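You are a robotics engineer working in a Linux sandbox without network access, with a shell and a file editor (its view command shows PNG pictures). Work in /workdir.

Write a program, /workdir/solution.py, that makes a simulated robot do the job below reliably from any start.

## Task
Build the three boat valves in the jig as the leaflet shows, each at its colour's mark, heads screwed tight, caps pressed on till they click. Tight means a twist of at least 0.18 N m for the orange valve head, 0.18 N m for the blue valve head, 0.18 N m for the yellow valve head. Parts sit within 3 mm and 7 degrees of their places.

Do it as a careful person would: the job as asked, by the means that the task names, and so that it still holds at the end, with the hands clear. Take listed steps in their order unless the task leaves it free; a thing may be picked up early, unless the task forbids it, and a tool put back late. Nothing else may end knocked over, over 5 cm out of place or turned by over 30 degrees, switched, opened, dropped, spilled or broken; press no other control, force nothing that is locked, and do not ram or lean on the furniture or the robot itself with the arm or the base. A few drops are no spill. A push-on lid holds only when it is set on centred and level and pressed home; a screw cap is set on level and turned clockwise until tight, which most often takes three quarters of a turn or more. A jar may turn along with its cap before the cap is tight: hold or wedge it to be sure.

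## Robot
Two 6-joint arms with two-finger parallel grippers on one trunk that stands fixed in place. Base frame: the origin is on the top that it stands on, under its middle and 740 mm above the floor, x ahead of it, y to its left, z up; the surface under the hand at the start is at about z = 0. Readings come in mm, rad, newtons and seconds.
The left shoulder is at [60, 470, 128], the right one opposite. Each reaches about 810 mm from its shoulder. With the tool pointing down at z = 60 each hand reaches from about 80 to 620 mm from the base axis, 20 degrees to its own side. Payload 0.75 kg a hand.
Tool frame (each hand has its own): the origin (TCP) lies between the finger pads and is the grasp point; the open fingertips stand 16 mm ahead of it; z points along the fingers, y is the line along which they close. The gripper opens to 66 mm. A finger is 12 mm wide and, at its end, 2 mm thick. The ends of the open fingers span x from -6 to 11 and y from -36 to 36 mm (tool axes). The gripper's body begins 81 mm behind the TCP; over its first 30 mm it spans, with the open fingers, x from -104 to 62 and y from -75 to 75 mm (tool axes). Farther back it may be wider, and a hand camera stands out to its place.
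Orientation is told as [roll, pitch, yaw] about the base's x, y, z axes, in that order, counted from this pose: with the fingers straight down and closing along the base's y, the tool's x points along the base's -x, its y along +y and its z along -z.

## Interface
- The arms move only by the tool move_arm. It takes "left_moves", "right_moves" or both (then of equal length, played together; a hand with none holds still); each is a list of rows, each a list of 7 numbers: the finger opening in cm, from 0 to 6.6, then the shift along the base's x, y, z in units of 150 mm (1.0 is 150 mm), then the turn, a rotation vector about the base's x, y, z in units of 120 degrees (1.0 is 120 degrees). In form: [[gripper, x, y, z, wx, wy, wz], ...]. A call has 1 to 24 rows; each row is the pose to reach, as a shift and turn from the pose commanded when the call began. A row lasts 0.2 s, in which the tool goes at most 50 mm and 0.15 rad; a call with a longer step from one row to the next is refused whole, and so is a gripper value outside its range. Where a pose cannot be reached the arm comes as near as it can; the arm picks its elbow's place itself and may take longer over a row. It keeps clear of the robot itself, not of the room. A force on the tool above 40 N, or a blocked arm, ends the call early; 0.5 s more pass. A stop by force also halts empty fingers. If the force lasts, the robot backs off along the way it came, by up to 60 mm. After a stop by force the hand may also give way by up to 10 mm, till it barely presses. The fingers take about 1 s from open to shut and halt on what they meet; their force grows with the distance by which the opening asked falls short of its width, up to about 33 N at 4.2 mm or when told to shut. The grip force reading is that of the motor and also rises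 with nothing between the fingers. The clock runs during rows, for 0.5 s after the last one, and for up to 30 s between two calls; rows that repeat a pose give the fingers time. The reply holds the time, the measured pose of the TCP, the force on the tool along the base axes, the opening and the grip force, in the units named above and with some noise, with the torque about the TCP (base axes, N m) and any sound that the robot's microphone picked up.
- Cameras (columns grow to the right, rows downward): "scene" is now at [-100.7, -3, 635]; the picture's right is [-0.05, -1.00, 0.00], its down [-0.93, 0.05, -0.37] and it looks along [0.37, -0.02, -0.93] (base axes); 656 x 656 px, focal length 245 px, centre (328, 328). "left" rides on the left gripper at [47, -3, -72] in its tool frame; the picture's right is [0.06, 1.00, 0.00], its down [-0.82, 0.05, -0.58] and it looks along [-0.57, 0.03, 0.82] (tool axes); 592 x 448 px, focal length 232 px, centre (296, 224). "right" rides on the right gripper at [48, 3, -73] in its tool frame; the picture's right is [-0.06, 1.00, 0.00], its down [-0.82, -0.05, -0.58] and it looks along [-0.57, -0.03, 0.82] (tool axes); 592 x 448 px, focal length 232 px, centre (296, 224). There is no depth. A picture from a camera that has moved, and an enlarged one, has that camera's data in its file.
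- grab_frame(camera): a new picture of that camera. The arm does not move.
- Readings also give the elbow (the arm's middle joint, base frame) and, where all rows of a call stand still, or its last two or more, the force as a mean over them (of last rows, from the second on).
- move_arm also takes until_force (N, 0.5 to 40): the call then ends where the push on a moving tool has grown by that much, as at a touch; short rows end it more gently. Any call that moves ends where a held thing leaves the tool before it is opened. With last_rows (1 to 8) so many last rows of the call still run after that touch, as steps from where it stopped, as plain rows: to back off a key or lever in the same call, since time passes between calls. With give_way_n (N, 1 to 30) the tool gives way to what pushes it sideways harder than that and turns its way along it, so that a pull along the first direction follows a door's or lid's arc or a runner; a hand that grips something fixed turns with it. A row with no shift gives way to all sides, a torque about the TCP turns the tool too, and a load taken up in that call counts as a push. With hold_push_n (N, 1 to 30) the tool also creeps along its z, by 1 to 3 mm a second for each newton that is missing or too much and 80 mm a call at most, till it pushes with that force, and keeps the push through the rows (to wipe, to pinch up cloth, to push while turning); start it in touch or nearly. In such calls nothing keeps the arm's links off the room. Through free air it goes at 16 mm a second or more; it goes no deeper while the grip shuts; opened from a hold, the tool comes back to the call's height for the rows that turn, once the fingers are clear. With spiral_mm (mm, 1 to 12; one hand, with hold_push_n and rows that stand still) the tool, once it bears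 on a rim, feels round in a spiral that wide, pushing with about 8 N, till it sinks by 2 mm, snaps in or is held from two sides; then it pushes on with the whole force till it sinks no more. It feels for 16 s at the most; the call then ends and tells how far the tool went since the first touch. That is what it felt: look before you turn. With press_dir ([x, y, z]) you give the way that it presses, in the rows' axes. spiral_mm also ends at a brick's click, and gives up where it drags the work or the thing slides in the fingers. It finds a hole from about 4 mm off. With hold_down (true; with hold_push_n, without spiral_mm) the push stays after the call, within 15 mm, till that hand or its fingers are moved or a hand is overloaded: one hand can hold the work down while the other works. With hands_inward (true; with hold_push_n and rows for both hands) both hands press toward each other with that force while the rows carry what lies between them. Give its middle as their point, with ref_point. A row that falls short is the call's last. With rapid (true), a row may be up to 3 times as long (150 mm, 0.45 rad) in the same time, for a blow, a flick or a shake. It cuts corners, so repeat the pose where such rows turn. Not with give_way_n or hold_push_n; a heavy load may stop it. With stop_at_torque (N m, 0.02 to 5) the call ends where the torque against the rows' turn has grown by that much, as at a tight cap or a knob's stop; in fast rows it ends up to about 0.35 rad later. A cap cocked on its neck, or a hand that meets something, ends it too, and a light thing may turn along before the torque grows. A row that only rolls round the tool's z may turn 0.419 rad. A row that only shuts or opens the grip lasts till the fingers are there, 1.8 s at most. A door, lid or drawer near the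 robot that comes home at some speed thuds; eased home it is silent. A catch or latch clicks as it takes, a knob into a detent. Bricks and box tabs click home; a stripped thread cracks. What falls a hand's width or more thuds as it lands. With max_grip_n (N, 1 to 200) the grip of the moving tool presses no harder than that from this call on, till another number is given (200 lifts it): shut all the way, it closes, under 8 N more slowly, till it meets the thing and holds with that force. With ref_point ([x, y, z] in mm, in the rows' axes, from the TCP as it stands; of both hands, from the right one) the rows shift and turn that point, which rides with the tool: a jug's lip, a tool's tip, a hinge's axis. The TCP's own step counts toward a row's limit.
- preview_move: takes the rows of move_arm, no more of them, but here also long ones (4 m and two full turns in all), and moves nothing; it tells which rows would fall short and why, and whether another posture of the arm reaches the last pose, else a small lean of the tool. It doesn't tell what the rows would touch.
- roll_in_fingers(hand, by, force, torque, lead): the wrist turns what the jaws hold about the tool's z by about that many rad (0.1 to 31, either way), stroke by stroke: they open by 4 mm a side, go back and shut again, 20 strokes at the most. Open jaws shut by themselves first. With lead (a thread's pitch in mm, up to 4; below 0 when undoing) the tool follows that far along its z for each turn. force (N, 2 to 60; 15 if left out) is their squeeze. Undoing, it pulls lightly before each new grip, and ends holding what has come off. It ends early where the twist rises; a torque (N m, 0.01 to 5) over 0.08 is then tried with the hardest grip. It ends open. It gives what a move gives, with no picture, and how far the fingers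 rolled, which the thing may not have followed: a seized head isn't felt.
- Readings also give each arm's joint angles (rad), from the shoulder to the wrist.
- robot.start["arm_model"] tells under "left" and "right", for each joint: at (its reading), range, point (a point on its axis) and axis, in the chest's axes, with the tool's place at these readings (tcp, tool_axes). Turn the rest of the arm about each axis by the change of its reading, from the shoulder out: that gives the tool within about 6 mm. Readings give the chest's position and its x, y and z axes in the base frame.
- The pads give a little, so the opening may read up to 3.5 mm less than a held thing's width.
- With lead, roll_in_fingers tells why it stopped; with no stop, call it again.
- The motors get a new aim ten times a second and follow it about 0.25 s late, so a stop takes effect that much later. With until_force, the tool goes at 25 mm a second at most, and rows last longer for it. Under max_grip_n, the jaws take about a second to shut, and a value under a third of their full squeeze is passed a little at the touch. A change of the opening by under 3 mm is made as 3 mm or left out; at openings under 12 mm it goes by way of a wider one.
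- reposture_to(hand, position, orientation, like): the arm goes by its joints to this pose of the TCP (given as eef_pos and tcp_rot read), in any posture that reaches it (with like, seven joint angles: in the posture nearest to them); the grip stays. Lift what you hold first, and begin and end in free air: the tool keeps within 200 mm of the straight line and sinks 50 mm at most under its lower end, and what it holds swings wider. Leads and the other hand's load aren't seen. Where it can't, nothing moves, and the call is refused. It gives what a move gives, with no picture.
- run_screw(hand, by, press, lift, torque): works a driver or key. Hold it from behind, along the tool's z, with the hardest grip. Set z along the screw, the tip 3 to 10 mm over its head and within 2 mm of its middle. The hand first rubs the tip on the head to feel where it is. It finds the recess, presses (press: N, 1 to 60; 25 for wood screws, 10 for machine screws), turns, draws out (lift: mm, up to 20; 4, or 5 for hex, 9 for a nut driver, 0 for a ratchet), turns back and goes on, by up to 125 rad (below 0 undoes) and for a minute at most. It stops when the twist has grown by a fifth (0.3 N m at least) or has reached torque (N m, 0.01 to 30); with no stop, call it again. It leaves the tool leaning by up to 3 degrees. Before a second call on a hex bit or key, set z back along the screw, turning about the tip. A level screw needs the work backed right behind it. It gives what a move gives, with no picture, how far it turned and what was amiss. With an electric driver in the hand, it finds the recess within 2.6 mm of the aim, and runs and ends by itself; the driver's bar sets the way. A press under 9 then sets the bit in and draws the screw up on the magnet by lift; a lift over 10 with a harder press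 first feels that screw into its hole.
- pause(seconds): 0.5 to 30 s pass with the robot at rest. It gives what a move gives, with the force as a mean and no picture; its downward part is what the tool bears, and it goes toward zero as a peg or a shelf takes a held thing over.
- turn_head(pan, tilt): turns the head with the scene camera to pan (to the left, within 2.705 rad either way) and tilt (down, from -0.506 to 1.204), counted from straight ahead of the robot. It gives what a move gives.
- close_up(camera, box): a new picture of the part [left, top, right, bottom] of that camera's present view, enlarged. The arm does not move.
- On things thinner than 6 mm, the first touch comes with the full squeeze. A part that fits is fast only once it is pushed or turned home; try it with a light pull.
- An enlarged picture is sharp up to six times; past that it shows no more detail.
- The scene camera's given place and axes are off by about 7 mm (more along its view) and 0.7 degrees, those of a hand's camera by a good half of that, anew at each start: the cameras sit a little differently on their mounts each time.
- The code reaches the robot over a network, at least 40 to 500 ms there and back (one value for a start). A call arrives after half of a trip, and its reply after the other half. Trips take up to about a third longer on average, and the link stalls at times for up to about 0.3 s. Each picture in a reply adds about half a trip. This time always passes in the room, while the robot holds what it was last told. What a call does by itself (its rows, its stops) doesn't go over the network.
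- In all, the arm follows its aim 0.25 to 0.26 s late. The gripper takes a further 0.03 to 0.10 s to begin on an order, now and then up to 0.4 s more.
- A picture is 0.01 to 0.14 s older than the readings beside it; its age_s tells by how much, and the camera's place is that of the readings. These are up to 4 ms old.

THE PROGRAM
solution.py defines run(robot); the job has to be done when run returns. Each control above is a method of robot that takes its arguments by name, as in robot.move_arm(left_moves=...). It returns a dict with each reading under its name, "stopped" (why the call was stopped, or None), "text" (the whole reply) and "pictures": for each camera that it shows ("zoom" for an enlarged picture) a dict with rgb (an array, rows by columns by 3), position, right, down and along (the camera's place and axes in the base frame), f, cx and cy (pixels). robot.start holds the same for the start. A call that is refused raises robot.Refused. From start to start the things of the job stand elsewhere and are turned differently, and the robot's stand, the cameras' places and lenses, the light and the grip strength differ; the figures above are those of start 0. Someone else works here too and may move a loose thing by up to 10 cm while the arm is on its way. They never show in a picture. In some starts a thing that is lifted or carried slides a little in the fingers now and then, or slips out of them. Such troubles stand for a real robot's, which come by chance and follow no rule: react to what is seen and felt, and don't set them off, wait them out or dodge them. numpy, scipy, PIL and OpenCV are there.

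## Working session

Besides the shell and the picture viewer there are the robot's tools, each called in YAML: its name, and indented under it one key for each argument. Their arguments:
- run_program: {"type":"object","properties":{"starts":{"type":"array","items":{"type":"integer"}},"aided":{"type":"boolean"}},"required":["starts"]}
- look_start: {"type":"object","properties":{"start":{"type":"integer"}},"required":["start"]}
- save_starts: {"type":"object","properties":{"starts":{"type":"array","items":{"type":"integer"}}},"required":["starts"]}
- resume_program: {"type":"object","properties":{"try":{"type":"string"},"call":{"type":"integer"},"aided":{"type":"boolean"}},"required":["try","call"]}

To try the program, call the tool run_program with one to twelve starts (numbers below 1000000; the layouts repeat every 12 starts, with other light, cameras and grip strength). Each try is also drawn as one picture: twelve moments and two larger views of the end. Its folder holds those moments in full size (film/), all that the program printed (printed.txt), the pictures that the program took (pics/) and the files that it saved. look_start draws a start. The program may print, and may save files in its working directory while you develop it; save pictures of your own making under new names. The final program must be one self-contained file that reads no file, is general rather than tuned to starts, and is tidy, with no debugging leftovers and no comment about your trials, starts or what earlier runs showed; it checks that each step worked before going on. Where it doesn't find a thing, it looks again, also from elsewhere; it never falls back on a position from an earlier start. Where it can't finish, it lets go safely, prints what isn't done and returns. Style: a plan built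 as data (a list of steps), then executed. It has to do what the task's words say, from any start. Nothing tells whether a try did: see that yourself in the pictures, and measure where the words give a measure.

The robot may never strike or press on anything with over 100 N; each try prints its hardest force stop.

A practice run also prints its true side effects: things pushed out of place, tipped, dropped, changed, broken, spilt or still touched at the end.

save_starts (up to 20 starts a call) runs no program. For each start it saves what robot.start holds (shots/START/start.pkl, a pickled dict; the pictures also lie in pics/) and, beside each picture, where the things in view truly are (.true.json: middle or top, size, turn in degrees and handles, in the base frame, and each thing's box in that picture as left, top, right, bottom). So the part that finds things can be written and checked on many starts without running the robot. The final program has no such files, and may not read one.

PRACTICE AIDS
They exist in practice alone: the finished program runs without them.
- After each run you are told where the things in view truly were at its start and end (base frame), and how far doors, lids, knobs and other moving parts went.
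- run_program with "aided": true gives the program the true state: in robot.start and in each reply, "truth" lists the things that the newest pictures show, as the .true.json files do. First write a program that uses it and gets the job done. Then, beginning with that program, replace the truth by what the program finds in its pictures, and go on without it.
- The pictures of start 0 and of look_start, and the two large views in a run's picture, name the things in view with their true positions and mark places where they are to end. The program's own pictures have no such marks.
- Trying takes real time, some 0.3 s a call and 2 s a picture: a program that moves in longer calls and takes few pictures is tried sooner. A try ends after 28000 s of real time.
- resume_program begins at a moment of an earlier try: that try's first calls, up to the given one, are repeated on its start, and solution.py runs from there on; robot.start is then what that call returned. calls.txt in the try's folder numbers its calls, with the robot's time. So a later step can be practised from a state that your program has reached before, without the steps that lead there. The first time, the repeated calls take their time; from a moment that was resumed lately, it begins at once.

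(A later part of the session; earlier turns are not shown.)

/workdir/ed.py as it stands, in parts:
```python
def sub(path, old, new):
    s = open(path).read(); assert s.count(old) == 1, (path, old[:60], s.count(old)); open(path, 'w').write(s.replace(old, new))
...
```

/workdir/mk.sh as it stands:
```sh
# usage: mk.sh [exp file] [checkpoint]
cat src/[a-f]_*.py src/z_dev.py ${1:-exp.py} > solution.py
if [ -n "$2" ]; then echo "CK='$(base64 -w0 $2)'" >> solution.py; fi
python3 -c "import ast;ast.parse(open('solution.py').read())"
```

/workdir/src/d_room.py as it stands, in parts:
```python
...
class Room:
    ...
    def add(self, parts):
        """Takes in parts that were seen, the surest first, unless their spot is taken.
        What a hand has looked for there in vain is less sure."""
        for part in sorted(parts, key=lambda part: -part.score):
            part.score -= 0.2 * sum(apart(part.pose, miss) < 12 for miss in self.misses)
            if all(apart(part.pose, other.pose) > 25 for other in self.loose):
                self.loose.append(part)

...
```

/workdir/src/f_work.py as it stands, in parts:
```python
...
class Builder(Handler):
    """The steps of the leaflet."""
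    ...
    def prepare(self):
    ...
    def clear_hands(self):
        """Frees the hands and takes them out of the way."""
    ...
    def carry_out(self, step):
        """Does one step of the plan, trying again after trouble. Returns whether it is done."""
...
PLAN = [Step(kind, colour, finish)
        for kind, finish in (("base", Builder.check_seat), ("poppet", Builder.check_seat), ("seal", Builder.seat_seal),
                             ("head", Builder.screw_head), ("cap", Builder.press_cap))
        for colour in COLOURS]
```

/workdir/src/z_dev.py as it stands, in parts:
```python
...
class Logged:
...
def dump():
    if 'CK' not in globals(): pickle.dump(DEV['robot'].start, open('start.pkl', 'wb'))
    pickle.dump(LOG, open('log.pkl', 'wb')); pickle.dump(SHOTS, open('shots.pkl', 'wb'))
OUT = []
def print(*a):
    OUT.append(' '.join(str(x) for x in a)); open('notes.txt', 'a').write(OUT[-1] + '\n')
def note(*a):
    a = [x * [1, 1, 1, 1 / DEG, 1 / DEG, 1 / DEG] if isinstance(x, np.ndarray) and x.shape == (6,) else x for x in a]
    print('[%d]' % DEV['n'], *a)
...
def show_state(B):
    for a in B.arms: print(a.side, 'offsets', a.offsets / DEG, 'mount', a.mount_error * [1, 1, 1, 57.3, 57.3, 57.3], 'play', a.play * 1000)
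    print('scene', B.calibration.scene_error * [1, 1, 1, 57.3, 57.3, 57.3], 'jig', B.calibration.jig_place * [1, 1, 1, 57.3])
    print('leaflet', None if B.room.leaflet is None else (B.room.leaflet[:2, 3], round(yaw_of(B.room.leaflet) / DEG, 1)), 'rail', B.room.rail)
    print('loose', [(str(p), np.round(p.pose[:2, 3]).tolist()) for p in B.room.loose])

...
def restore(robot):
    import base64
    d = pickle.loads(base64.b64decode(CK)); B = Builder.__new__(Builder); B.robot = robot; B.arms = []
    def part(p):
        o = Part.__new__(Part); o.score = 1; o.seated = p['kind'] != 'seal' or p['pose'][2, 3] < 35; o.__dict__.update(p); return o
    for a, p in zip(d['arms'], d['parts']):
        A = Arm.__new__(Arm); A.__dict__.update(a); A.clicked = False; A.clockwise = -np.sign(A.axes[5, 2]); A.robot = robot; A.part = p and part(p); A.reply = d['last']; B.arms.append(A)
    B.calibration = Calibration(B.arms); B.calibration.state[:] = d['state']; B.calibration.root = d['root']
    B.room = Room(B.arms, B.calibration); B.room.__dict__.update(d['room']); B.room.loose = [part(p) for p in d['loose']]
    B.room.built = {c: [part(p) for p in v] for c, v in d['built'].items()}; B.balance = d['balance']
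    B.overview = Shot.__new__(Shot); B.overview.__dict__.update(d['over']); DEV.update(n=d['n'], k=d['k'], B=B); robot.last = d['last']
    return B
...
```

```bash
cd /workdir && cat src/c_arm.py src/d_room.py
```

```text
# ------------------------------------------------------------------ one arm

JOINTS = [0, 1, 3, 4, 5, 6]
OPEN = 66.0
ROW_UNITS = np.repeat([150, 120 * DEG], 3)
PLAY = np.array([3.0, 11.0, 6.0, 2.2, 1.5, 1.5]) / 1000        # half the lag that friction can hold
SAG = np.array([0.0, -14.0, -6.0, 0.0, -2.0, 0.0]) / 1000      # the lag that the arm's weight causes
STIFFNESS = np.array([300.0, 345.0, 355.0, 76.0, 76.0, 9.5]) * 1000
SMALLEST_TURN = np.array([0.8, 0.8, 0.8, 1.5, 1.0, 3.0]) / 1000
STRAIGHTEST_ELBOW = 0.5


def between(one, other, share):
    axes = turn(share * turn_of(other[:3, :3] @ one[:3, :3].T)) @ one[:3, :3]
    return frame(one[:3, 3] + share * (other[:3, 3] - one[:3, 3]), axes)


def gap(one, other):
    """The shift and the turn, in base axes, from one pose to the other."""
    return np.r_[other[:3, 3] - one[:3, 3], turn_of(other[:3, :3] @ one[:3, :3].T)]


class Arm:
    """An arm's kinematics, corrected by calibration, and moves that allow for its joints' friction."""

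    def __init__(self, robot, side):
        self.robot, self.side = robot, side
        model, chest = robot.start["arm_model"][side], np.array(robot.start["chest position"])
        self.zero, self.limits = np.array(model["at"])[JOINTS], np.array(model["range"])[JOINTS]
        self.pivots, axes = np.array(model["point"])[JOINTS] + chest, np.array(model["axis"])[JOINTS]
        self.axes = axes / np.linalg.norm(axes, axis=1)[:, None]
        self.rest = frame(model["tcp"] + chest, Rotation.from_matrix(np.transpose(model["tool_axes"])).as_matrix())
        self.shoulder = self.pivots[0, :2]
        self.offsets, self.mount_error = np.zeros(6), np.zeros(6)
        self.opening, self.play, self.preload = OPEN, PLAY.copy(), np.zeros(6)
        self.part, self.held, self.clicked = None, np.eye(4), False
        self.clockwise = -np.sign(self.axes[5, 2])
        self.take(robot.start)
        self.aim = self.joints + SAG / 2
        self.mount = inverse(self.forward(self.joints)) @ camera_of(robot.start["pictures"][side])

    def chain(self, joints):
        """The tool's pose and its Jacobian."""
        axes, place, columns = np.eye(3), np.zeros(3), []
        for axis, pivot, angle in zip(self.axes, self.pivots, joints - self.zero):
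            columns.append((axes @ axis, axes @ pivot + place))
            step = turn(axis * angle)
            axes, place = axes @ step, place + axes @ (pivot - step @ pivot)
        pose = frame(place, axes) @ self.rest
        spins, pivots = np.moveaxis(columns, 1, 0)
        return pose, np.c_[np.cross(spins, pose[:3, 3] - pivots), spins].T

    def forward(self, joints):
        return self.chain(joints)[0]

    def solve(self, pose, joints):
        """The joint angles near the given ones that give a pose, or None."""
        for _ in range(20):
            now, jacobian = self.chain(joints)
            step = np.linalg.lstsq(jacobian, gap(now, pose), rcond=None)[0]
            joints = joints + step / max(1.0, np.abs(step).max() / 0.4)
            if np.abs(step).max() < 1e-4:
                return joints
        return None

    def posture_near(self, tool, joints):
        """The joint readings near the given ones that truly put the tool at a pose."""
        found = self.solve(tool, joints + self.offsets)
        if found is None:
            raise Trouble(f"the {self.side} hand cannot reach there")
        return found - self.offsets

    def posture_for(self, tool):
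        """The joint readings that truly put the tool at a pose, or None where that is out of easy reach."""
        def bearing(pose):
            return np.arctan2(*(carry(pose, (0, 0, -200))[:2] - self.shoulder)[::-1])
        swing = wrap(bearing(tool) - bearing(self.rest))
        roll = yaw_of(tool) - yaw_of(self.rest) - swing
        guess = self.zero + (swing * self.axes[0, 2], 0, 0, 0, 0, roll * self.axes[5, 2])
        joints = self.solve(tool, guess)
        if joints is None:
            return None
        joints = wrap(joints - self.offsets)
        within = (joints > self.limits[:, 0] + 0.12) & (joints < self.limits[:, 1] - 0.12)
        return joints if within.all() and joints[2] > STRAIGHTEST_ELBOW and joints[4] > 0.3 else None

    def take(self, reply):
        """Takes in a reply. The TCP's place is read more finely than the joints, and refines them."""
        self.reply = reply
        self.clicked |= any(word in str(reply.get("heard")) for word in ("snap", "click"))
        joints = self.reading("joint angles")[JOINTS]
        pose, jacobian = self.chain(joints)
        self.joints = joints + np.linalg.pinv(jacobian[:3]) @ (self.reading("eef_pos") - pose[:3, 3])

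    def reading(self, name):
        return np.array(self.reply[f"{self.side}_{name}"], float)

    @property
    def tool(self):
        return self.forward(self.joints + self.offsets)

    @property
    def width(self):
        return float(self.reading("grip_width"))

    def eye(self, joints):
        return self.forward(joints + self.offsets) @ self.mount @ nudge(self.mount_error)

    def send(self, aims, **options):
        """Plays joint aims as rows. Raises Stopped if the robot ends the move early."""
        for first in range(0, len(aims), 20):
            batch, origin = aims[first:first + 20], self.forward(self.aim)
            rows = [[self.opening / 10, *(gap(origin, self.forward(aim)) / ROW_UNITS)] for aim in batch]
            self.take(self.robot.move_arm(**{f"{self.side}_moves": np.array(rows).tolist()}, **options))
            self.aim = batch[-1]
            if self.reply["stopped"]:
                self.aim, self.preload = self.joints, -SAG
                raise Stopped(f"the {self.side} hand was stopped: {self.reply['stopped']}")

    def grip(self, opening, squeeze=200):
        """Opens or shuts the fingers, with the joints' aims eased so that the tool does not creep."""
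        aim, self.opening, self.preload = self.aim - self.preload, opening, np.zeros(6)
        self.send([aim] * 3, max_grip_n=squeeze)

    def follow(self, postures, pace=30.0, rests=1):
        """Goes through joint postures at up to pace mm a row. Each joint's aim leads it by the
        lag that its friction holds, which is learnt from the misses."""
        lag, before = self.aim - self.joints - self.preload, self.preload
        aims, last, preload = [self.aim], self.joints, self.preload
        for posture in postures:
            moving = np.abs(posture - last) > SMALLEST_TURN
            preload = np.where(moving, np.sign(posture - last) * self.play, preload)
            posture = np.where(moving, posture, last)
            start, end = last + lag + preload, posture + lag + preload
            size = np.abs(self.chain(last)[1] @ (posture - last)).reshape(2, 3)
            size = np.maximum(size, np.abs(self.chain(posture)[1] @ (posture - last)).reshape(2, 3))
            count = int(max(np.linalg.norm(size, axis=1) / (pace, 0.1))) + 1
            aims += [start + (end - start) * (k + 1) / count for k in range(count)]
            last = posture
        short = np.abs(last - self.joints).max() < 0.08
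        self.preload = preload
        self.send(aims[1:] + aims[-1:] * rests)
        if short:
            reversed_ = before * preload < 0
            self.play += 0.15 * reversed_ * np.sign(preload) * (last - self.joints)
            self.play = np.clip(self.play, 0.4 * PLAY, 2 * PLAY)
            self.preload = np.sign(preload) * self.play

    def slide(self, goal, **options):
        """Moves the tool along a straight line."""
        start, postures = self.tool, [self.joints]
        count = int(np.linalg.norm(gap(start, goal)[:3]) / 25) + 1
        for k in range(count):
            postures.append(self.posture_near(between(start, goal, (k + 1) / count), postures[-1]))
        self.follow(postures[1:], **options)

    def rise(self, height):
        self.slide(lifted(self.tool, height), rests=2)

    def press(self, goal, most, step=1.5, till_click=False):
        """Goes straight down to a pose in small steps, pushing with up to most newtons, and eases off.
        The aim leads the joints by as much as the push bends them, so the tool does not drift.
        Returns the height that is left."""
        def posture_at(height):
            return self.posture_near(lifted(goal, height), self.joints)
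        lag, push, moving, stalls = self.aim - self.joints, 0.0, 1.0, 0
        left = self.tool[2, 3] - goal[2, 3]
        track = []  # dev
        while left > 0.4 and push < most and (not self.clicked if till_click else left > 2 or stalls < 3):
            stride = min(step, left) if push < 1.5 else step
            posture = posture_at(left - moving * stride)
            if push < 1.5:
                way = posture - self.joints
                preload = np.where(np.abs(way) > SMALLEST_TURN, np.sign(way) * self.play, self.preload)
                lag, self.preload = lag + 0.6 * (preload - self.preload), preload
            down = -self.chain(self.joints)[1][2]
            give = down @ (down / STIFFNESS)
            aim = posture + lag + down / STIFFNESS * (push + (1 - moving) * stride / give)
            self.send([(self.aim + aim) / 2, aim, aim])
            sunk = left - (self.tool[2, 3] - goal[2, 3])
            left, push, moving = left - sunk, max(push + (stride - sunk) / give, 0), np.clip(sunk / stride, 0, 1)
            lag += 0.4 * (posture_at(left) - self.joints)
            stalls = stalls + 1 if moving < 0.25 else 0
            track.append("%.1f/%.0f/%.1f" % (left, push, apart(goal, self.tool)))  # dev
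        note("press", *track, force(self))
        if push > 2:
            self.send([self.joints + lag] * 2)
        return left

    def land(self, goal, within):
        """Comes down slowly on a pose, and again from above till friction lets the tool land close enough.
        Returns the height that is left."""
        for attempt in range(5):
            if attempt:
                self.rise(10)
            self.slide(lifted(goal, 6), pace=4)
            left = self.press(goal, 8)
            if apart(self.tool, goal) < within * (1 + 0.15 * attempt) and left > -1.5:
                break
        return left

    def roll(self, angle, sink=0.0, pace=0.4, **options):
        """Turns the wrist clockwise by an angle, while the tool sinks."""
        change = np.linalg.solve(self.chain(self.joints)[1], [0, 0, -sink, 0, 0, 0])
        change[5] += self.clockwise * angle
        count = int(abs(angle) / pace) + 1
        self.send([self.aim + change * min(k + 1, count) / count for k in range(count + 1)], **options)


# ------------------------------------------------------------------ calibration

class Calibration:
    """What is known of the joints' offsets, the cameras' mounts and the jig's place.
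    Every fit of a thing in a picture adds to it."""

    def __init__(self, arms):
        arm_doubt = [0.03, 0.02, 0.02, 0.05, 0.05, 0.05, 5, 5, 7, 0.006, 0.006, 0.006]
        self.doubt = np.r_[arm_doubt * 2, 6, 6, 10, 0.012, 0.012, 0.012, 500, 500, 0.4, 1]
        self.root, self.state = np.diag(1 / self.doubt), np.zeros(34)
        self.scene_error, self.jig_place = self.state[24:30], self.state[30:]
        for arm, first in zip(arms, (0, 12)):
            arm.offsets, arm.mount_error = self.state[first:first + 6], self.state[first + 6:first + 12]

    @property
    def jig(self):
        return upright(*self.jig_place)

    def learn(self, miss, fit, rows=slice(0, 6), noise=(0.3, 0.002)):
        """Adjusts the state so that miss(), the error of a fitted pose in its own axes, gets small.
        Returns whether the fit was plausible; if not, nothing changes."""
        spread = np.linalg.inv(fit.weight + 1e-4 * np.eye(6)) + np.diag(np.repeat(noise, 3) ** 2)
        whiten, known = np.linalg.inv(np.linalg.cholesky(spread[rows, rows])), self.state.copy()

        def misses(state):
            self.state[:] = state
            return np.r_[whiten @ miss()[rows], self.root @ (state - known)]
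        result = least_squares(misses, known, x_scale=self.doubt, method="lm", max_nfev=300)
        plausible = result.cost < 25
        self.state[:] = result.x if plausible else known
        if plausible:
            self.root = np.linalg.qr(result.jac, mode="r")
        return plausible


# ------------------------------------------------------------------ what stands in the room

class Part:
    """A part, and how well it matched its picture. On a valve, seated tells that it was seen in its final place."""

    def __init__(self, kind, colour, pose, score):
        self.kind, self.colour, self.pose, self.score, self.seated = kind, colour, pose, score, False

    def __str__(self):
        return f"{self.colour} {self.kind}"

    @property
    def pieces(self):
        return part_pieces(self.kind, self.colour)


def valve_pieces(parts):
    """The pieces of a valve as far as it is built. A part that has play, or is not yet seated,
    only hides what may lie behind it."""
    pieces = parts[0].pieces
    for part in parts[1:]:
        seat = SEAT[part.kind]
        if part.kind == "poppet":
            pieces.append((Piece(circles((7, NECK_TOP), (7, seat + HEIGHT["poppet"]))), None))
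        elif part.seated:
            pieces += part_pieces(part.kind, part.colour, frame((0, 0, seat)))
        else:
            radius = RADIUS[part.kind] + 2
            pieces.append((Piece(circles((radius, seat), (radius, ENTRY[part.kind] + HEIGHT[part.kind]))), None))
    return sorted(pieces, key=lambda pair: pair[0].loops[-1][0, 2])


def hand_points(opening):
    """Points all over the hand, in the tool frame."""
    back = np.array([0, 5, 10, 16, 24, 34, 48, 70])[:, None]
    finger = np.vstack([tip + thick * TIP_THICK + back * (way[0], thick * EDGE_FRONT[1], -1)
                        for tip, way in ((TIP_FRONT, EDGE_FRONT), (TIP_BACK, EDGE_BACK)) for thick in (0, 1)])
    finger = np.vstack([finger, (finger[8:16] + finger[24:]) / 2]) + (0, opening / 2, 0)
    body = np.mgrid[-104:62:8j, -75:75:7j, -171:-81:3j].reshape(3, -1).T
    camera = np.mgrid[25:70:3j, -22:22:3j, -56:-55].reshape(3, -1).T
    return np.vstack([finger, finger * (1, -1, 1), body, camera])


def part_points(kind):
    return np.vstack([piece.loops[0][::6] for piece in SHAPES[kind]])


class Room:
    """The things that a hand has to keep clear of."""

    LEAFLET_HALF, LEAFLET_DEPTH, LEAFLET_HEIGHT, LEAFLET_LEAN, RAIL_HEIGHT = 210, 195, 265, 0.45, 135
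    TRUNK_LEAN = np.array([-0.2, 0.0, 1.0])

    def __init__(self, arms, calibration):
        self.calibration = calibration
        self.posts = [(*arm.shoulder, radius, top) for arm in arms for radius, top in ((125, 25), (85, 190))]
        self.posts.append((0, 0, 50, 30))
        self.loose, self.built, self.pocket_of = [], {colour: [] for colour in COLOURS}, {}
        self.leaflet, self.rail, self.misses = None, np.inf, []

    def pocket(self, colour):
        """The pose of a base that sits in this colour's pocket."""
        return self.calibration.jig @ upright(0, self.pocket_of[colour], JIG_FLOOR, np.pi / 2)

    @property
    def parts(self):
        return sum(self.built.values(), self.loose)

    def add(self, parts):
        """Takes in parts that were seen, the surest first, unless their spot is taken.
        What a hand has looked for there in vain is less sure."""
        for part in sorted(parts, key=lambda part: -part.score):
            part.score -= 0.2 * sum(apart(part.pose, miss) < 12 for miss in self.misses)
            if all(apart(part.pose, other.pose) > 25 for other in self.loose):
                self.loose.append(part)

    def clearance(self, points, without=None):
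        """The least distance from these points to anything but the table and one part."""
        parts = [part for part in self.parts if part is not without]
        posts = np.array(self.posts + [(*part.pose[:2, 3], piece.loops[0][0, 0] if index else RADIUS[part.kind],
                                        part.pose[2, 3] + piece.loops[-1][0, 2])
                                       for part in parts for index, piece in enumerate(SHAPES[part.kind])])
        height = points[:, 2]
        beside = np.linalg.norm(points[:, None, :2] - posts[:, :2], axis=2) - posts[:, 2]
        gaps = [np.maximum(beside, height[:, None] - posts[:, 3]).min(1),
                np.maximum(self.rail - points[:, 0], height - self.RAIL_HEIGHT) - 10,
                np.linalg.norm(points - height[:, None] * self.TRUNK_LEAN, axis=1) - 40]
        if self.pocket_of:
            local = carry(inverse(self.calibration.jig), points)
            gaps.append(np.c_[np.abs(local[:, :2]) - JIG_HALF, height - JIG_TOP].max(1))
        if self.leaflet is not None:
            behind, aside, _ = carry(inverse(self.leaflet), points).T
            gaps.append(np.max([self.LEAFLET_LEAN * height - behind, behind - self.LEAFLET_DEPTH,
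                                np.abs(aside) - self.LEAFLET_HALF, height - self.LEAFLET_HEIGHT], axis=0) - 10)
        return float(np.min(gaps))

    def on_free_table(self, place):
        """Whether a loose part could stand at a place."""
        point = np.array([[*place, 1.0]])
        fixed = [np.linalg.norm(place - post[:2]) > post[2] - 15 for post in np.array(self.posts)]
        inside_jig = (np.abs(carry(inverse(self.calibration.jig), point)[0, :2]) < JIG_HALF).all()
        behind_leaflet = False
        if self.leaflet is not None:
            behind, aside, _ = carry(inverse(self.leaflet), point)[0]
            behind_leaflet = behind > 0 and abs(aside) < self.LEAFLET_HALF + 0.2 * behind
        return all(fixed) and not inside_jig and not behind_leaflet and -150 < place[0] < self.rail \
            and abs(place[1]) < 660
```

```bash
cd /workdir && cat src/e_look.py
```

```text
# ------------------------------------------------------------------ looking

KINDS_OF = {**{colour: ("base", "head", "cap") for colour in COLOURS}, "white": ("poppet",), "black": ("seal",)}


def spin_doubt(part, doubt):
    """Only a base shows how it is turned."""
    return doubt if part.kind == "base" else 1e-3


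class Observer:
    """Takes pictures, and keeps the calibration and the room up to date from them."""

    def __init__(self, robot):
        self.robot = robot
        self.arms = [Arm(robot, side) for side in ("left", "right")]
        self.calibration = Calibration(self.arms)
        self.room = Room(self.arms, self.calibration)
        self.balance, self.overview = {}, None

    def shot(self, name, picture, camera_now):
        shot = Shot(picture, camera_now, self.balance.get(name))
        self.balance[name] = shot.balance
        return shot

    def scene_shot(self, box=None):
        reply = self.robot.close_up(camera="scene", box=box) if box else self.robot.grab_frame(camera="scene")
        picture = reply["pictures"]["zoom" if box else "scene"]
        return self.shot("scene", picture, lambda: camera_of(picture) @ nudge(self.calibration.scene_error))

    def table_shot(self, xs, ys):
        """An enlarged picture of a part of the table."""
        pixels, size = self.overview.project([(x, y, 0) for x in xs for y in ys]), self.overview.size
        half = min(np.ptp(pixels, axis=0).max() / 2, size.min() / 2)
        middle = np.clip((pixels.min(0) + pixels.max(0)) / 2, half, size - half)
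        return self.scene_shot([int(value) for value in (*(middle - half), *(middle + half))])

    def hand_shot(self, arm, hide_fingers=True):
        picture = self.robot.grab_frame(camera=arm.side)["pictures"][arm.side]
        joints = arm.solve(camera_of(picture) @ inverse(arm.mount), arm.joints)
        arm.joints = joints = arm.joints if joints is None else joints
        shot = self.shot(arm.side, picture, lambda: arm.eye(joints))
        for loop in finger_outlines(arm.width) if hide_fingers else ():
            shot.block(shot.project(loop, arm.tool))
        return shot

    def learn(self, shot, fit, true_pose, **options):
        """Calibrates on a thing fitted in a shot; true_pose(seen) tells where it must be.
        Returns where the thing is now seen, or None if the fit is not plausible."""
        relative = inverse(shot.camera) @ fit.pose

        def miss():
            seen = shot.camera_now() @ relative
            return change_of(inverse(seen) @ true_pose(seen))
        plausible = self.calibration.learn(miss, fit, **options)
        shot.camera = shot.camera_now()
        return shot.camera @ relative if plausible else None

    def learn_jig(self, shot, guess):
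        """Calibrates on the jig in a shot. Returns whether it was seen."""
        fit = shot.fit(jig_pieces(self.room.pocket_of), guess, [30, 30, 30, 0.1, 0.1, 0.1], (14, 12, 8, 5, 3, 2, 2))
        trace("jig", shot, fit)
        return fit.support > 0.5 and fit.count > 60 and self.learn(shot, fit, lambda _: self.calibration.jig) is not None

    def learn_fingers(self, arm):
        """Calibrates a hand's camera on its own fingers. Returns whether they were seen."""
        shot = self.hand_shot(arm, hide_fingers=False)
        fit = shot.fit(finger_edges(arm.width), arm.tool, [6, 6, 6, 0.006, 0.006, 0.006], (24, 16, 8, 4, 2))
        trace("fingers", shot, fit)
        return fit.support > 0.5 and self.learn(shot, fit, lambda _: arm.tool, noise=(0.1, 0.002)) is not None

    def find_jig(self):
        for tilt in (1.05, 1.2, 0.9):
            self.robot.turn_head(pan=0.0, tilt=tilt)
            self.overview = self.scene_shot()
            shot = self.table_shot((20, 700), (-330, 330))
            marks = marks_in(shot)
            if marks:
                pose, self.room.pocket_of = marks
                self.calibration.jig_place[:] = (*pose[:2, 3], 0, yaw_of(pose))
                if self.learn_jig(shot, pose):
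                    self.overview.camera = self.overview.camera_now()
                    self.room.leaflet, self.room.rail = table_ends(self.overview)
                    return
        raise Trouble("the jig is not to be seen")

    @staticmethod
    def parts_in(shot, wanted):
        """The parts that stand on the table where wanted(place) allows."""
        return [Part(kind, colour, pose, score) for colour, kinds in KINDS_OF.items()
                for score, kind, pose in shot.standing_parts(kinds, colour, wanted)]

    def survey(self, afresh=True):
        """Lists the loose parts that the scene camera sees."""
        if afresh:
            self.room.loose = []
        self.room.add([part for ys in ((170, 640), (-240, 240), (-640, -170))
                       for part in self.parts_in(self.table_shot((-100, 650), ys), self.room.on_free_table)])
        note("survey", [(str(p), np.round(p.pose[:2, 3]).tolist(), round(p.score, 2)) for p in self.room.loose])

    def measure_standing(self, shot, part):
        """Measures a part on the table in a hand's shot. Returns whether it is there."""
        score, pose = shot.match(part.kind, part.colour, part.pose, int(18 * shot.scale_at(part.pose[:3, 3])))
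        fit = shot.fit(part.pieces, pose, [4, 4, 3, 0.03, 0.03, spin_doubt(part, 0.3)], (8, 5, 3, 2))
        trace("%.2f %s" % (score, part), shot, fit, part.pieces)
        if score < 0.5 or fit.support < 0.5:
            return False
        seen = self.learn(shot, fit, on_table, rows=slice(2, 5), noise=(1.0, 0.01))
        if seen is None:
            return False
        fit = shot.fit(part.pieces, on_table(seen), [4, 4, 0.2, 0.003, 0.003, spin_doubt(part, 0.3)], (3, 2))
        part.pose = on_table(fit.pose)
        return True

    @staticmethod
    def measure_held(shot, arm):
        """Measures how a part sits in the fingers, and hides it in the shot.
        Returns how far it is from where it was taken to be."""
        part, before = arm.part, arm.held
        fit = shot.fit(part.pieces, arm.tool @ arm.held, [2, 2, 0.7, 0.008, 0.008, spin_doubt(part, 0.06)], (10, 6, 4, 2, 2))
        trace("held " + str(part), shot, fit, part.pieces)
        note("held change", gap(arm.held, inverse(arm.tool) @ fit.pose), arm.width)
        if fit.support < 0.45:
            return np.inf
        arm.held, part.pose = inverse(arm.tool) @ fit.pose, fit.pose
        shot.hide([part])
        return np.linalg.norm(gap(before, arm.held)[:3])

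    def measure_valve(self, shot, colour):
        """Where a valve's foot is as this shot has it: that of its base, or else its pocket's floor."""
        built, clear = self.room.built[colour], shot.clear.copy()
        shot.hide(self.room.parts)
        fit = shot.fit(jig_pieces(self.room.pocket_of), self.calibration.jig, [4, 4, 2, 0.005, 0.005, 0.01], (10, 8, 5, 3, 2))
        trace("jig", shot, fit)
        shot.clear = clear
        if fit.support < 0.5 or fit.count < 40:
            raise Trouble("the jig is not to be seen")
        foot = fit.pose @ inverse(self.calibration.jig) @ self.room.pocket(colour)
        note("jig off", gap(self.room.pocket(colour), foot))
        if not built:
            return foot
        pieces = valve_pieces(built)
        fit = shot.fit(pieces, foot, [1.5, 1.5, 0.1, 0.002, 0.002, 0.04], (6, 4, 3, 2))
        trace(colour + " base", shot, fit, pieces)
        note("base off", gap(foot, fit.pose))
        if fit.support < 0.45:
            raise Trouble(f"the {colour} valve does not look as it should")
        return fit.pose

    def measure_top(self, shot, colour, foot):
        """How the newest part sits on its valve, as a pose over the foot, or None if it is not there."""
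        part = self.room.built[colour][-1]
        neck, fits = shot.outline(SHAPES["base"][-1], foot), []
        starts = [(height, 0, 0) for height in np.arange(SEAT[part.kind], ENTRY[part.kind] + 1, 4)]
        if part.kind == "seal":
            starts += [(REST["seal"] - 17 * tilt, tilt, way) for tilt in (0.14, 0.3) for way in np.arange(6) * 60 * DEG]
        for height, tilt, way in starts:
            pose = guess = foot @ frame((0, 0, height), turn((tilt * np.sin(way), -tilt * np.cos(way), 0)))
            sway = 0.15 if part.kind == "seal" else 0.03
            for reaches in ((5, 3), (3, 2)):
                edges = shot.edges(part.pieces, pose)
                x, y, z = carry(inverse(foot) @ pose, edges.points).T
                seen = (z > NECK_TOP - 1) | (np.hypot(x, y) < 8)
                seen |= depth_inside(neck, shot.project(edges.points, pose)) < -2.5
                fit = shot.fit(Edges(*(rows[seen] for rows in edges)), guess, [0.5, 0.5, 4, sway, sway, 1e-3], reaches, pose)
                pose = fit.pose
            fits.append(fit)
        fit = max(fits, key=lambda fit: fit.support * min(fit.count, 90))
        trace("top " + str(part), shot, fit, part.pieces)
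        note("top", (inverse(foot) @ fit.pose)[:3, 3], stack(foot[:3, 3]))
        return inverse(foot) @ fit.pose if fit.support > 0.45 else None
```

```bash
cd /workdir && cat src/f_work.py
```

```text
# ------------------------------------------------------------------ fetching parts

# How a part is held: its width there, the fingertips' height on it, the squeeze, and how far
# beside its axis the fingers meet. A seal is taken by its wall, so that it stays round.
Hold = namedtuple("Hold", "width tips squeeze aside")
HOLDS = {
    "base": Hold(34.8, 21.5, 25, 0.0),
    "poppet": Hold(12.0, 18.0, 15, 0.0),
    "seal": Hold(5.0, 4.0, 15, 21.0),
    "head": Hold(48.6, 3.5, 25, 0.0),
    "cap": Hold(35.0, 4.0, 12, 0.0),
}
PAD_MIDDLE = 2.8
HOVER = 60.0
LIKELY = {"base": 0.7, "poppet": 0.7, "seal": 0.6, "head": 0.7, "cap": 0.7}
TURNS = np.arange(-11, 13) * 15 * DEG


def tips_at(height, yaw, forward=PAD_MIDDLE):
    """The tool's pose with the fingertips this high over the origin."""
    return upright(0, 0, height, yaw) @ POINT_DOWN @ frame((-forward, 0, -TIP_AHEAD))


def grip_on(kind, yaw, lean=0.0, toward=0.0):
    """The tool's pose for holding a part that stands at the origin. With a lean, the fingers
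    point outward along the bearing toward."""
    hold = HOLDS[kind]
    tips = frame((0, 0, hold.tips + 6 * abs(np.sin(lean))), turn(lean * np.array([np.sin(toward), -np.cos(toward), 0])))
    return tips @ tips_at(0, yaw) @ frame((0, -hold.aside, 0))


def opening_for(kind):
    return min(HOLDS[kind].width + 18, OPEN)


def holds_on(arm):
    return arm.part is not None and abs(arm.width - HOLDS[arm.part.kind].width) < 3.5


def awkwardness(posture):
    return abs(posture[5]) + 10 * max(0.9 - posture[2], 0)


def cheapest(options):
    """The second item of the (cost, item) pair that costs least, or None."""
    return min(options, key=lambda option: option[0], default=(0, None))[1]


class Handler(Observer):
    """Moves the arms about the room, and picks parts up and puts them down."""

    def travel(self, arm, posture, **options):
        """Swings an arm to a posture, as low as there is room for."""
        points = hand_points(arm.opening)
        if arm.part:
            points = np.vstack([hand_points(arm.width), carry(arm.held, part_points(arm.part.kind))])

        def raised(joints, height):
            tool = lifted(arm.forward(joints + arm.offsets), height)
            for pull in (0, 0.06, 0.12, 0.2, 0.3):
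                found = arm.posture_for(frame((*(pull * (arm.shoulder - tool[:2, 3])), 0)) @ tool)
                if found is not None:
                    return np.r_[found[:5], joints[5] + wrap(found[5] - joints[5])]
            return joints

        def room_on(path):
            samples = np.vstack([np.linspace(a, b, int(np.abs(b - a).max() / 0.06) + 2)[1:]
                                 for a, b in zip([arm.joints] + path, path)])
            clouds = (carry(arm.forward(joints + arm.offsets), points) for joints in samples)
            return min(min(self.room.clearance(cloud), cloud[:, 2].min() - 28) for cloud in clouds)
        if posture is None:
            raise Trouble(f"the {arm.side} hand cannot reach there")
        best = None
        for height in (0, 30, 60, 110, 170):
            path = [raised(arm.joints, height), raised(posture, height), posture] if height else [posture]
            room = room_on(path)
            if best is None or room > best[0] + 2:
                best = room, path
            if room > 14:
                break
        note("travel", arm.side, "%.0f" % best[0], len(best[1]))
        arm.follow(best[1], pace=30 if arm.part else 40, **options)

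    def park(self, arm):
        posture = arm.posture_for(upright(*(arm.shoulder + (270, 0)), 230) @ POINT_DOWN)
        if np.abs(posture - arm.joints).max() > 0.1:
            self.travel(arm, posture)

    def make_way_for(self, arm):
        for other in self.arms:
            if other is not arm:
                self.park(other)

    def calibrate(self, arm):
        """Finds how the arm and its camera truly stand, from its own fingers and views of the jig."""
        if not self.learn_fingers(arm):
            raise Trouble(f"the {arm.side} camera does not show its fingers")
        sign, learnt = np.sign(arm.shoulder[1]), 0
        for x, y, z, yaw, lean in ((-30, 90, 190, -0.6, 0), (-20, 110, 100, 0.1, 0), (40, 170, 100, -2.0, 0),
                                   (0, 260, 130, -1.5, 0.5), (70, 140, 130, -2.9, 0.0), (-50, 150, 90, -0.9, 0)):
            view = self.calibration.jig @ upright(x, sign * y, z, sign * yaw) @ nudge([0, 0, 0, 0, -lean, 0]) @ POINT_DOWN
            for pull in np.arange(0, 0.5, 0.04):
                goal = frame((*(pull * (arm.shoulder - view[:2, 3])), 0)) @ view
                posture = arm.posture_for(goal)
                if posture is not None and self.room.clearance(carry(goal, hand_points(OPEN))) > 25:
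                    self.travel(arm, posture, rests=3)
                    shot = self.hand_shot(arm)
                    learnt += self.learn_jig(shot, jig_near(shot, self.calibration.jig, self.room.pocket_of))
                    break
        self.park(arm)
        if learnt < 3:
            raise Trouble(f"the {arm.side} hand could not be calibrated")

    def choose_grip(self, arm, part, leans=(0.0,)):
        """The roomiest grip on a standing part that the arm reaches, or None."""
        place, options = frame(part.pose[:3, 3]), []
        toward = np.arctan2(*(place[:2, 3] - arm.shoulder)[::-1])
        points = hand_points(opening_for(part.kind))
        for lean in leans:
            for yaw in toward + (np.array([0, np.pi]) if lean > 0.2 else TURNS):
                grip = grip_on(part.kind, yaw, lean, toward)
                posture = arm.posture_for(lifted(place @ grip, HOVER))
                room = 0 if posture is None else self.room.clearance(carry(place @ grip, points), part)
                if room > 2:
                    options.append((max(12 - room, 0) + 30 * lean + awkwardness(posture), grip))
        return cheapest(options)

    def pick(self, arm, part, grip):
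        hold = HOLDS[part.kind]

        def tool(height):
            return lifted(frame(part.pose[:3, 3]) @ grip, height)

        def look():
            if not self.measure_standing(self.hand_shot(arm), part):
                self.room.misses.append(part.pose)
                raise Trouble(f"the {part} is not where it was")
        self.make_way_for(arm)
        arm.opening = opening_for(part.kind)
        self.travel(arm, arm.posture_for(tool(HOVER)), rests=2)
        look()
        arm.slide(tool(max(HEIGHT[part.kind] - hold.tips + 8, 16)), rests=2)
        look()
        if arm.land(tool(0), 1.8) > 2.5:
            raise Trouble(f"the fingers do not get round the {part}")
        arm.grip(0.0, hold.squeeze)
        note("gripped", arm.width, arm.reading("grip_force"))
        arm.held = inverse(arm.tool) @ part.pose
        arm.held[1, 3] -= carry(arm.held, (0, 0, hold.tips))[1] - hold.aside
        arm.part = part
        if not holds_on(arm) or self.measure_held(self.hand_shot(arm), arm) > 6:
            arm.part = None
            raise Trouble(f"the fingers missed the {part}")
        note("tips", carry(inverse(arm.held), (PAD_MIDDLE, 0, TIP_AHEAD)))
        self.room.loose.remove(part)
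        arm.rise(48)

    def hover_held(self, arm, target, yaws, height):
        """Carries the held part to some height over a target, at the best of these turns."""
        points, options = hand_points(opening_for(arm.part.kind)), []
        for yaw in yaws:
            tool = target @ upright(0, 0, 0, yaw) @ inverse(arm.held)
            posture = arm.posture_for(lifted(tool, height + 12))
            room = 0 if posture is None else self.room.clearance(carry(lifted(tool, 12), points))
            if room > 2:
                options.append((max(12 - room, 0) + awkwardness(posture), tool))
        tool = cheapest(options)
        if tool is None:
            raise Trouble(f"there is no room to set the {arm.part} down")
        self.travel(arm, arm.posture_for(lifted(tool, height + 12)))
        arm.slide(lifted(tool, height), rests=2)

    @staticmethod
    def let_go(arm, pose):
        """Leaves the held part at a pose."""
        part, arm.part = arm.part, None
        part.pose = pose
        arm.grip(HOLDS[part.kind].width + 8)
        arm.rise(35)

    def free_spot(self, arms, kind):
        """The best place on the table for a part, within easy reach of these arms."""
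        options = []
        for place in np.mgrid[60:480:15.0, -400:401:15.0].reshape(2, -1).T:
            reach = max(np.linalg.norm(place - arm.shoulder) for arm in arms)
            if reach < 565:
                room = self.room.clearance(np.array([[*place, 1.0]])) - RADIUS[kind]
                if room > 12:
                    options.append((max(reach - 450, 0) + 4 * max(40 - room, 0) + abs(place[1]) / 10, upright(*place)))
        return cheapest(options)

    def put_down(self, arm, takers):
        """Stands the held part on the table where the takers reach it too."""
        part, shot = arm.part, self.table_shot((-100, 650), (-420, 420))
        shot.hide([Part(part.kind, part.colour, arm.tool @ arm.held, 1)])
        self.room.add(self.parts_in(shot, self.room.on_free_table))
        spot = self.free_spot([arm, *takers], part.kind)
        if spot is None:
            raise Trouble(f"there is no room to set the {part} down")
        self.hover_held(arm, spot, TURNS, 35)
        spot = spot @ upright(0, 0, 0, yaw_of(arm.tool @ arm.held))
        arm.slide(lifted(spot, 9) @ inverse(arm.held), pace=6)
        arm.press(lifted(spot, -4) @ inverse(arm.held), 5, 2.0)
        self.let_go(arm, on_table(arm.tool @ arm.held))
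        self.room.loose.append(part)

    def fitters(self, colour):
        """The arms that can work on a valve, the nearer first."""
        place = self.room.pocket(colour)[:2, 3]
        arms = sorted(self.arms, key=lambda arm: np.linalg.norm(arm.shoulder - place))
        return arms[:1] + [arm for arm in arms[1:] if np.linalg.norm(arm.shoulder - place) < 545]

    def look_around(self):
        """Looks over the table from many sides, with the arms in ever other places. Yields after each look."""
        for bearing in (0.0, 0.7, -0.7, 1.4, -1.4):
            for arm in self.arms:
                angle = -np.sign(arm.shoulder[1]) * bearing
                posture = arm.posture_for(upright(*arm.shoulder, 210, angle) @ frame((300, 0, 0)) @ POINT_DOWN)
                if posture is not None:
                    self.make_way_for(arm)
                    self.travel(arm, posture, rests=3)
                    self.room.add(self.parts_in(self.hand_shot(arm), self.room.on_free_table))
                    self.survey(afresh=False)
                    yield

    def candidates(self, kind, colour):
        """The loose parts that may serve for a valve. Searches while there is no likely one."""
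        def known():
            return [part for part in self.room.loose if part.kind == kind and part.colour in (colour, "white", "black")]

        def likely():
            return [part for part in known() if part.score > LIKELY[kind]]
        if not likely():
            for _ in self.look_around():
                if likely():
                    break
        if not known():
            raise Trouble(f"no {kind} for the {colour} valve is to be seen")
        return likely() or [max(known(), key=lambda part: part.score)]

    def fetch(self, kind, colour):
        """Picks up a part for a valve, handing it on by way of the table if need be. Returns the arm."""
        fitters = self.fitters(colour)
        parts = sorted(self.candidates(kind, colour), key=lambda part: np.linalg.norm(part.pose[:2, 3] - fitters[0].shoulder))
        for arms, leans in ((fitters, [0.0]), (self.arms, [0.0]), (self.arms, np.arange(5, 36, 5) * DEG)):
            for part, arm in ((part, arm) for part in parts for arm in arms):
                grip = self.choose_grip(arm, part, leans)
                if grip is not None:
                    self.pick(arm, part, grip)
                    if arms is fitters:
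                        return arm
                    self.put_down(arm, [] if arm in fitters else fitters[:1])
                    return self.fetch(kind, colour)
        raise Trouble(f"the {parts[0]} cannot be reached")


# ------------------------------------------------------------------ building

# How exactly a part has to be lined up, the steps in which it goes down, and the push that sets it on.
Setting = namedtuple("Setting", "within step push")
SETTINGS = {
    "base": Setting(1.2, 2.0, 7),
    "poppet": Setting(1.1, 2.5, 6),
    "seal": Setting(0.7, 1.2, 5),
    "head": Setting(0.7, 1.0, 6),
    "cap": Setting(1.2, 2.5, 7),
}
HOME_PUSH = 32.0
THREAD_PITCH = 3.0
TWIST = 0.3
WRIST_RANGE = 2.6


class Builder(Handler):
    """The steps of the leaflet."""

    def set_on(self, arm, colour, fussy):
        """Sets the held part on its valve, or a base into its pocket. When fussy, it will not
        do so with a part that has slid in the fingers."""
        part, kind = arm.part, arm.part.kind
        self.hover_held(arm, lifted(self.room.pocket(colour), ENTRY[kind]), [0, np.pi] if kind == "base" else TURNS, 16)
        shot = self.hand_shot(arm)
        if self.measure_held(shot, arm) > (1.2 if fussy else 5):
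            raise Trouble(f"the {part} has slid in the fingers")
        foot = self.measure_valve(shot, colour)
        spin = yaw_of(inverse(foot) @ part.pose)
        foot = foot @ upright(0, 0, 0, spin - wrap(spin, np.pi) if kind == "base" else spin)

        def tool(height):
            return foot @ frame((0, 0, height)) @ inverse(arm.held)
        arm.land(tool(ENTRY[kind] + 2), SETTINGS[kind].within)
        arm.clicked = False
        left = arm.press(tool(REST[kind] - 1), SETTINGS[kind].push, SETTINGS[kind].step)
        note("set", part, left)
        if left > 3.5:
            raise Trouble(f"the {part} does not go into place")
        self.let_go(arm, lifted(self.room.pocket(colour), REST[kind]))
        self.room.built[colour].append(part)
        part.seated = kind == "cap" and arm.clicked

    def hover_empty(self, arm, colour, tool, opening):
        """Brings the empty hand to 20 mm over a pose that is given from a valve's foot."""
        self.make_way_for(arm)
        arm.opening = opening
        goal = frame(self.room.pocket(colour)[:3, 3]) @ tool
        if apart(arm.tool, goal) > 40:
            self.travel(arm, arm.posture_for(lifted(goal, 34)))
        else:
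            arm.follow([arm.posture_for(lifted(goal, 30))])
        arm.slide(lifted(goal, 20), rests=2)

    def inspect(self, arm, colour):
        """Looks at a valve from where the hand is, and from another side before its newest part is given up.
        Returns the valve's foot and that part's pose over it, both in the base frame's axes."""
        built = self.room.built[colour]
        for attempt in range(3):
            if attempt:
                top = ENTRY[built[-1].kind] + HEIGHT[built[-1].kind]
                self.hover_empty(arm, colour, tips_at(top, self.across(arm, colour) + 2 * attempt - 3), 50)
            shot = self.hand_shot(arm)
            try:
                foot = self.measure_valve(shot, colour)
            except Trouble:
                continue
            top = self.measure_top(shot, colour, foot) if len(built) > 1 else np.eye(4)
            if top is not None:
                level = foot @ upright(0, 0, 0, -yaw_of(foot))
                top = inverse(level) @ foot @ top
                built[-1].pose = frame(self.room.pocket(colour)[:3, 3]) @ top
                return level, top
        raise Trouble(f"the {built.pop()} is not where it was set")

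    def across(self, arm, colour):
        """The turn at which the fingers stand in line with the arm's reach, over a valve."""
        return np.arctan2(*(self.room.pocket(colour)[:2, 3] - arm.shoulder)[::-1]) - arm.clockwise * np.pi / 2

    def check_seat(self, arm, colour):
        part = self.room.built[colour][-1]
        if self.inspect(arm, colour)[1][2, 3] > SEAT[part.kind] + 6:
            raise Trouble(f"the {part} has not dropped into place")
        part.seated = True

    def seat_seal(self, arm, colour):
        """Presses the seal down the neck with both fingertips, along its slant if it hangs askew."""
        seal, yaw = self.room.built[colour][-1], self.across(arm, colour)
        for _ in range(8):
            self.hover_empty(arm, colour, tips_at(REST["seal"] + HEIGHT["seal"], yaw), 39.0)
            foot, ring = self.inspect(arm, colour)
            seal.seated = ring[2, 3] < SEAT["seal"] + 2.2 and tilt_of(ring) < 8 * DEG
            if seal.seated:
                return
            *aside, top = carry(ring, (0, 0, HEIGHT["seal"]))
            twist = wrap(np.arctan2(-aside[0], aside[1]) - yaw, np.pi)
            note("seal", np.array(aside), top, twist / DEG)
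            if np.hypot(*aside) > 1.4 and abs(twist) > 30 * DEG:
                yaw = self.across(arm, colour) + wrap(yaw + twist - self.across(arm, colour), np.pi)
                continue
            foot = foot @ frame((*np.multiply(aside, 0.45), 0))
            arm.land(foot @ tips_at(top + 21 * tilt_of(ring) + 2, yaw), 0.8)
            left = arm.press(foot @ tips_at(SEAT["seal"] + HEIGHT["seal"] - 1, yaw), HOME_PUSH)
            note("pushed", seal, left, arm.clicked)
            arm.rise(35)
        raise Trouble(f"the {colour} valve's seal does not go down")

    def press_cap(self, arm, colour):
        """Presses on the cap with both fingertips till it clicks."""
        cap, yaw = self.room.built[colour][-1], self.across(arm, colour)
        self.hover_empty(arm, colour, tips_at(REST["cap"] + HEIGHT["cap"], yaw), 14.0)
        foot, lid = self.inspect(arm, colour)
        if cap.seated:
            return
        foot = foot @ frame((*lid[:2, 3], 0))
        arm.slide(foot @ tips_at(lid[2, 3] + HEIGHT["cap"] + 7, yaw), pace=4)
        arm.clicked = False
        left = arm.press(foot @ tips_at(SEAT["cap"] + HEIGHT["cap"] - 4, yaw), HOME_PUSH, 2.0, till_click=True)
        note("pushed", cap, left, arm.clicked)
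        arm.rise(25)
        cap.seated = arm.clicked
        if not cap.seated:
            raise Trouble(f"the {cap} does not click")

    def screw_head(self, arm, colour):
        """Turns the head clockwise, stroke by stroke, till it is tight."""
        head, tips, idle = self.room.built[colour][-1], HOLDS["head"].tips, []
        self.hover_empty(arm, colour, tips_at(REST["head"] + tips + 10, self.across(arm, colour), 0), opening_for("head"))
        for _ in range(8):
            arm.roll(-WRIST_RANGE - arm.clockwise * arm.joints[5])
            foot, top = self.inspect(arm, colour)
            arm.land(foot @ tips_at(max(top[2, 3], SEAT["head"]) + tips, yaw_of(arm.tool), 0), 1.2)
            arm.grip(0.0, 12)
            start = arm.joints[5]  # dev
            try:
                arm.roll(2 * WRIST_RANGE - 0.4, sink=4, pace=0.3, stop_at_torque=0.12)
                idle.append(arm.reading("torque")[2])
                tight = False
            except Stopped:
                tight = apart(arm.tool, foot) < 3 and self.tighten(arm, np.median(idle) if idle else 0.07)
            note("stroke", abs(arm.joints[5] - start), arm.tool[:3, 3] - foot[:3, 3], arm.reading("torque"), force(arm))
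            arm.grip(opening_for("head"))
            arm.rise(25)
            if tight:
                head.seated = self.inspect(arm, colour)[1][2, 3] < SEAT["head"] + 2.5
                if head.seated:
                    return
        raise Trouble(f"the {head} does not screw down tight")

    @staticmethod
    def tighten(arm, idle):
        """Winds the wrist up against the head with the hardest grip. Returns whether the twist was reached."""
        arm.grip(0.0)
        width, twist = arm.width, 0.0
        for _ in range(18):
            arm.roll(0.02)
            note("tighten %.3f %.2f %.2f %.1f" % (arm.aim[5] - arm.joints[5], arm.reading("torque")[2], idle, arm.width))
            twist = arm.reading("torque")[2] - idle
            if twist > TWIST or arm.width < width - 0.8:
                break
        arm.roll(-abs(arm.aim[5] - arm.joints[5]))
        return twist > TWIST

    def prepare(self):
        for arm in self.arms:
            self.park(arm)
        self.find_jig()
        self.survey()
        for arm in self.arms:
            self.calibrate(arm)
        self.survey()

    def clear_hands(self):
        """Frees the hands and takes them out of the way."""
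        for arm in self.arms:
            if holds_on(arm):
                arm.rise(20)
                self.put_down(arm, [])
            elif arm.tool[2, 3] < 150:
                arm.part = None
                arm.grip(min(arm.width + 8, OPEN))
                arm.rise(40)
            arm.part = None
            self.park(arm)

    def carry_out(self, step):
        """Does one step of the plan, trying again after trouble. Returns whether it is done."""
        built = self.room.built[step.colour]
        for attempt in range(6):
            checkpoint(self)
            try:
                if attempt:
                    self.clear_hands()
                    self.survey()
                arm = self.fitters(step.colour)[0]
                if step.kind not in [part.kind for part in built]:
                    arm = self.fetch(step.kind, step.colour)
                    self.set_on(arm, step.colour, fussy=attempt < 3)
                step.finish(self, arm, step.colour)
                return True
            except Trouble as trouble:
                print(f"{step.colour} {step.kind}: {trouble}")
        return False


Step = namedtuple("Step", "kind colour finish")
PLAN = [Step(kind, colour, finish)
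        for kind, finish in (("base", Builder.check_seat), ("poppet", Builder.check_seat), ("seal", Builder.seat_seal),
                             ("head", Builder.screw_head), ("cap", Builder.press_cap))
        for colour in COLOURS]
```

```bash
cd /workdir && ls runs/020_start2 | grep ck_ | tr '\n' ' '; echo; cat pr.sh; sh pr.sh 020_start2 150 | grep -n "=====\|FAILED\|:" | head -70; cat ed.py
```

```text
ck_125.pkl ck_180.pkl ck_216.pkl ck_226.pkl ck_236.pkl ck_265.pkl ck_329.pkl ck_359.pkl ck_389.pkl ck_418.pkl ck_43.pkl ck_448.pkl ck_504.pkl ck_539.pkl ck_570.pkl ck_647.pkl ck_721.pkl ck_772.pkl ck_92.pkl ck_922.pkl ck_969.pkl 
sed -e "s/'//g; s/\.0\([],]\)/\1/g; s/  */ /g; s/\[ /[/g" runs/$1*/notes.txt | cut -c1-${2:-170}
39:[43] ===== base orange
64:[92] ===== base blue
90:[125] ===== base yellow
127:[180] ===== poppet orange
151:orange poppet: the orange valve does not look as it should
154:[216] ===== poppet blue
157:blue poppet: the white poppet is not where it was
162:blue poppet: the white poppet is not where it was
188:[265] ===== poppet yellow
226:[329] ===== seal orange
242:orange seal: the orange valve does not look as it should
263:orange seal: the orange valve does not look as it should
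284:orange seal: the orange valve does not look as it should
305:orange seal: the orange valve does not look as it should
312:FAILED Step(kind=seal, colour=orange, finish=<function Builder.seat_seal at 0x7fb0bb438400>)
313:[448] ===== seal blue
350:[504] ===== seal yellow
379:yellow seal: the yellow valve does not look as it should
395:[570] ===== head blue
435:[634] STOPPED stopped in row 13 (right hand): the torque grew by the amount asked; the commanded pose is now the measured one
436:[634] TEXT [stopped in row 13 (right hand): the torque grew by the amount asked; the commanded pose is now the measured one]
452:[647] ===== head yellow
473:yellow head: the yellow head does not go into place
498:yellow head: the yellow head does not go into place
549:[859] STOPPED stopped in row 16 (right hand): the torque grew by the amount asked; the commanded pose is now the measured one
550:[859] TEXT [stopped in row 16 (right hand): the torque grew by the amount asked; the commanded pose is now the measured one]
567:[881] STOPPED stopped in row 2 (right hand): the torque grew by the amount asked; the commanded pose is now the measured one
568:[881] TEXT [stopped in row 2 (right hand): the torque grew by the amount asked; the commanded pose is now the measured one]
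588:[909] STOPPED stopped in row 2 (right hand): the torque grew by the amount asked; the commanded pose is now the measured one
589:[909] TEXT [stopped in row 2 (right hand): the torque grew by the amount asked; the commanded pose is now the measured one]
605:[922] ===== cap blue
642:[969] ===== cap yellow
def sub(path, old, new):
    s = open(path).read(); assert s.count(old) == 1, (path, old[:60], s.count(old)); open(path, 'w').write(s.replace(old, new))
def between(path, a, b, new):
    s = open(path).read(); assert s.count(a) == 1, (path, a, s.count(a)); i = s.index(a); j = s.index(b, i) if b else len(s); open(path, 'w').write(s[:i] + new + s[j:])
```

```bash
cd /workdir && cat > exp_full.py <<'EOF'
def run(robot):
    import builtins
    robot = Logged(robot); t0 = time.time(); failed = set()
    try:
        if 'CK' in globals(): B = restore(robot)
        else: B = DEV['B'] = Builder(robot); B.prepare(); show_state(B)
        for step in PLAN:
            built = B.room.built[step.colour]
            if step.colour in failed or any(p.kind == step.kind and (p.seated or p is not built[-1]) for p in built): continue
            note('=====', step.kind, step.colour)
            if not B.carry_out(step): failed.add(step.colour); print('FAILED', step.kind, step.colour); B.clear_hands()
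        B.clear_hands()
    except Exception: print(traceback.format_exc())
    dump()
    builtins.print('\n'.join([l for l in OUT if not l.startswith(('[', 'left', 'right', 'scene', 'leaflet', 'loose'))][-12:]), 'calls %d real %.0f' % (DEV['n'], time.time() - t0))
EOF
python3 - <<'EOF'
from ed import *
sub('src/z_dev.py', "B.room.__dict__.update(d['room']);", "B.room.__dict__.update(d['room']);")
EOF
cp exp_full.py exp.py; sh mk.sh exp.py && echo ok
```

```text
ok
```

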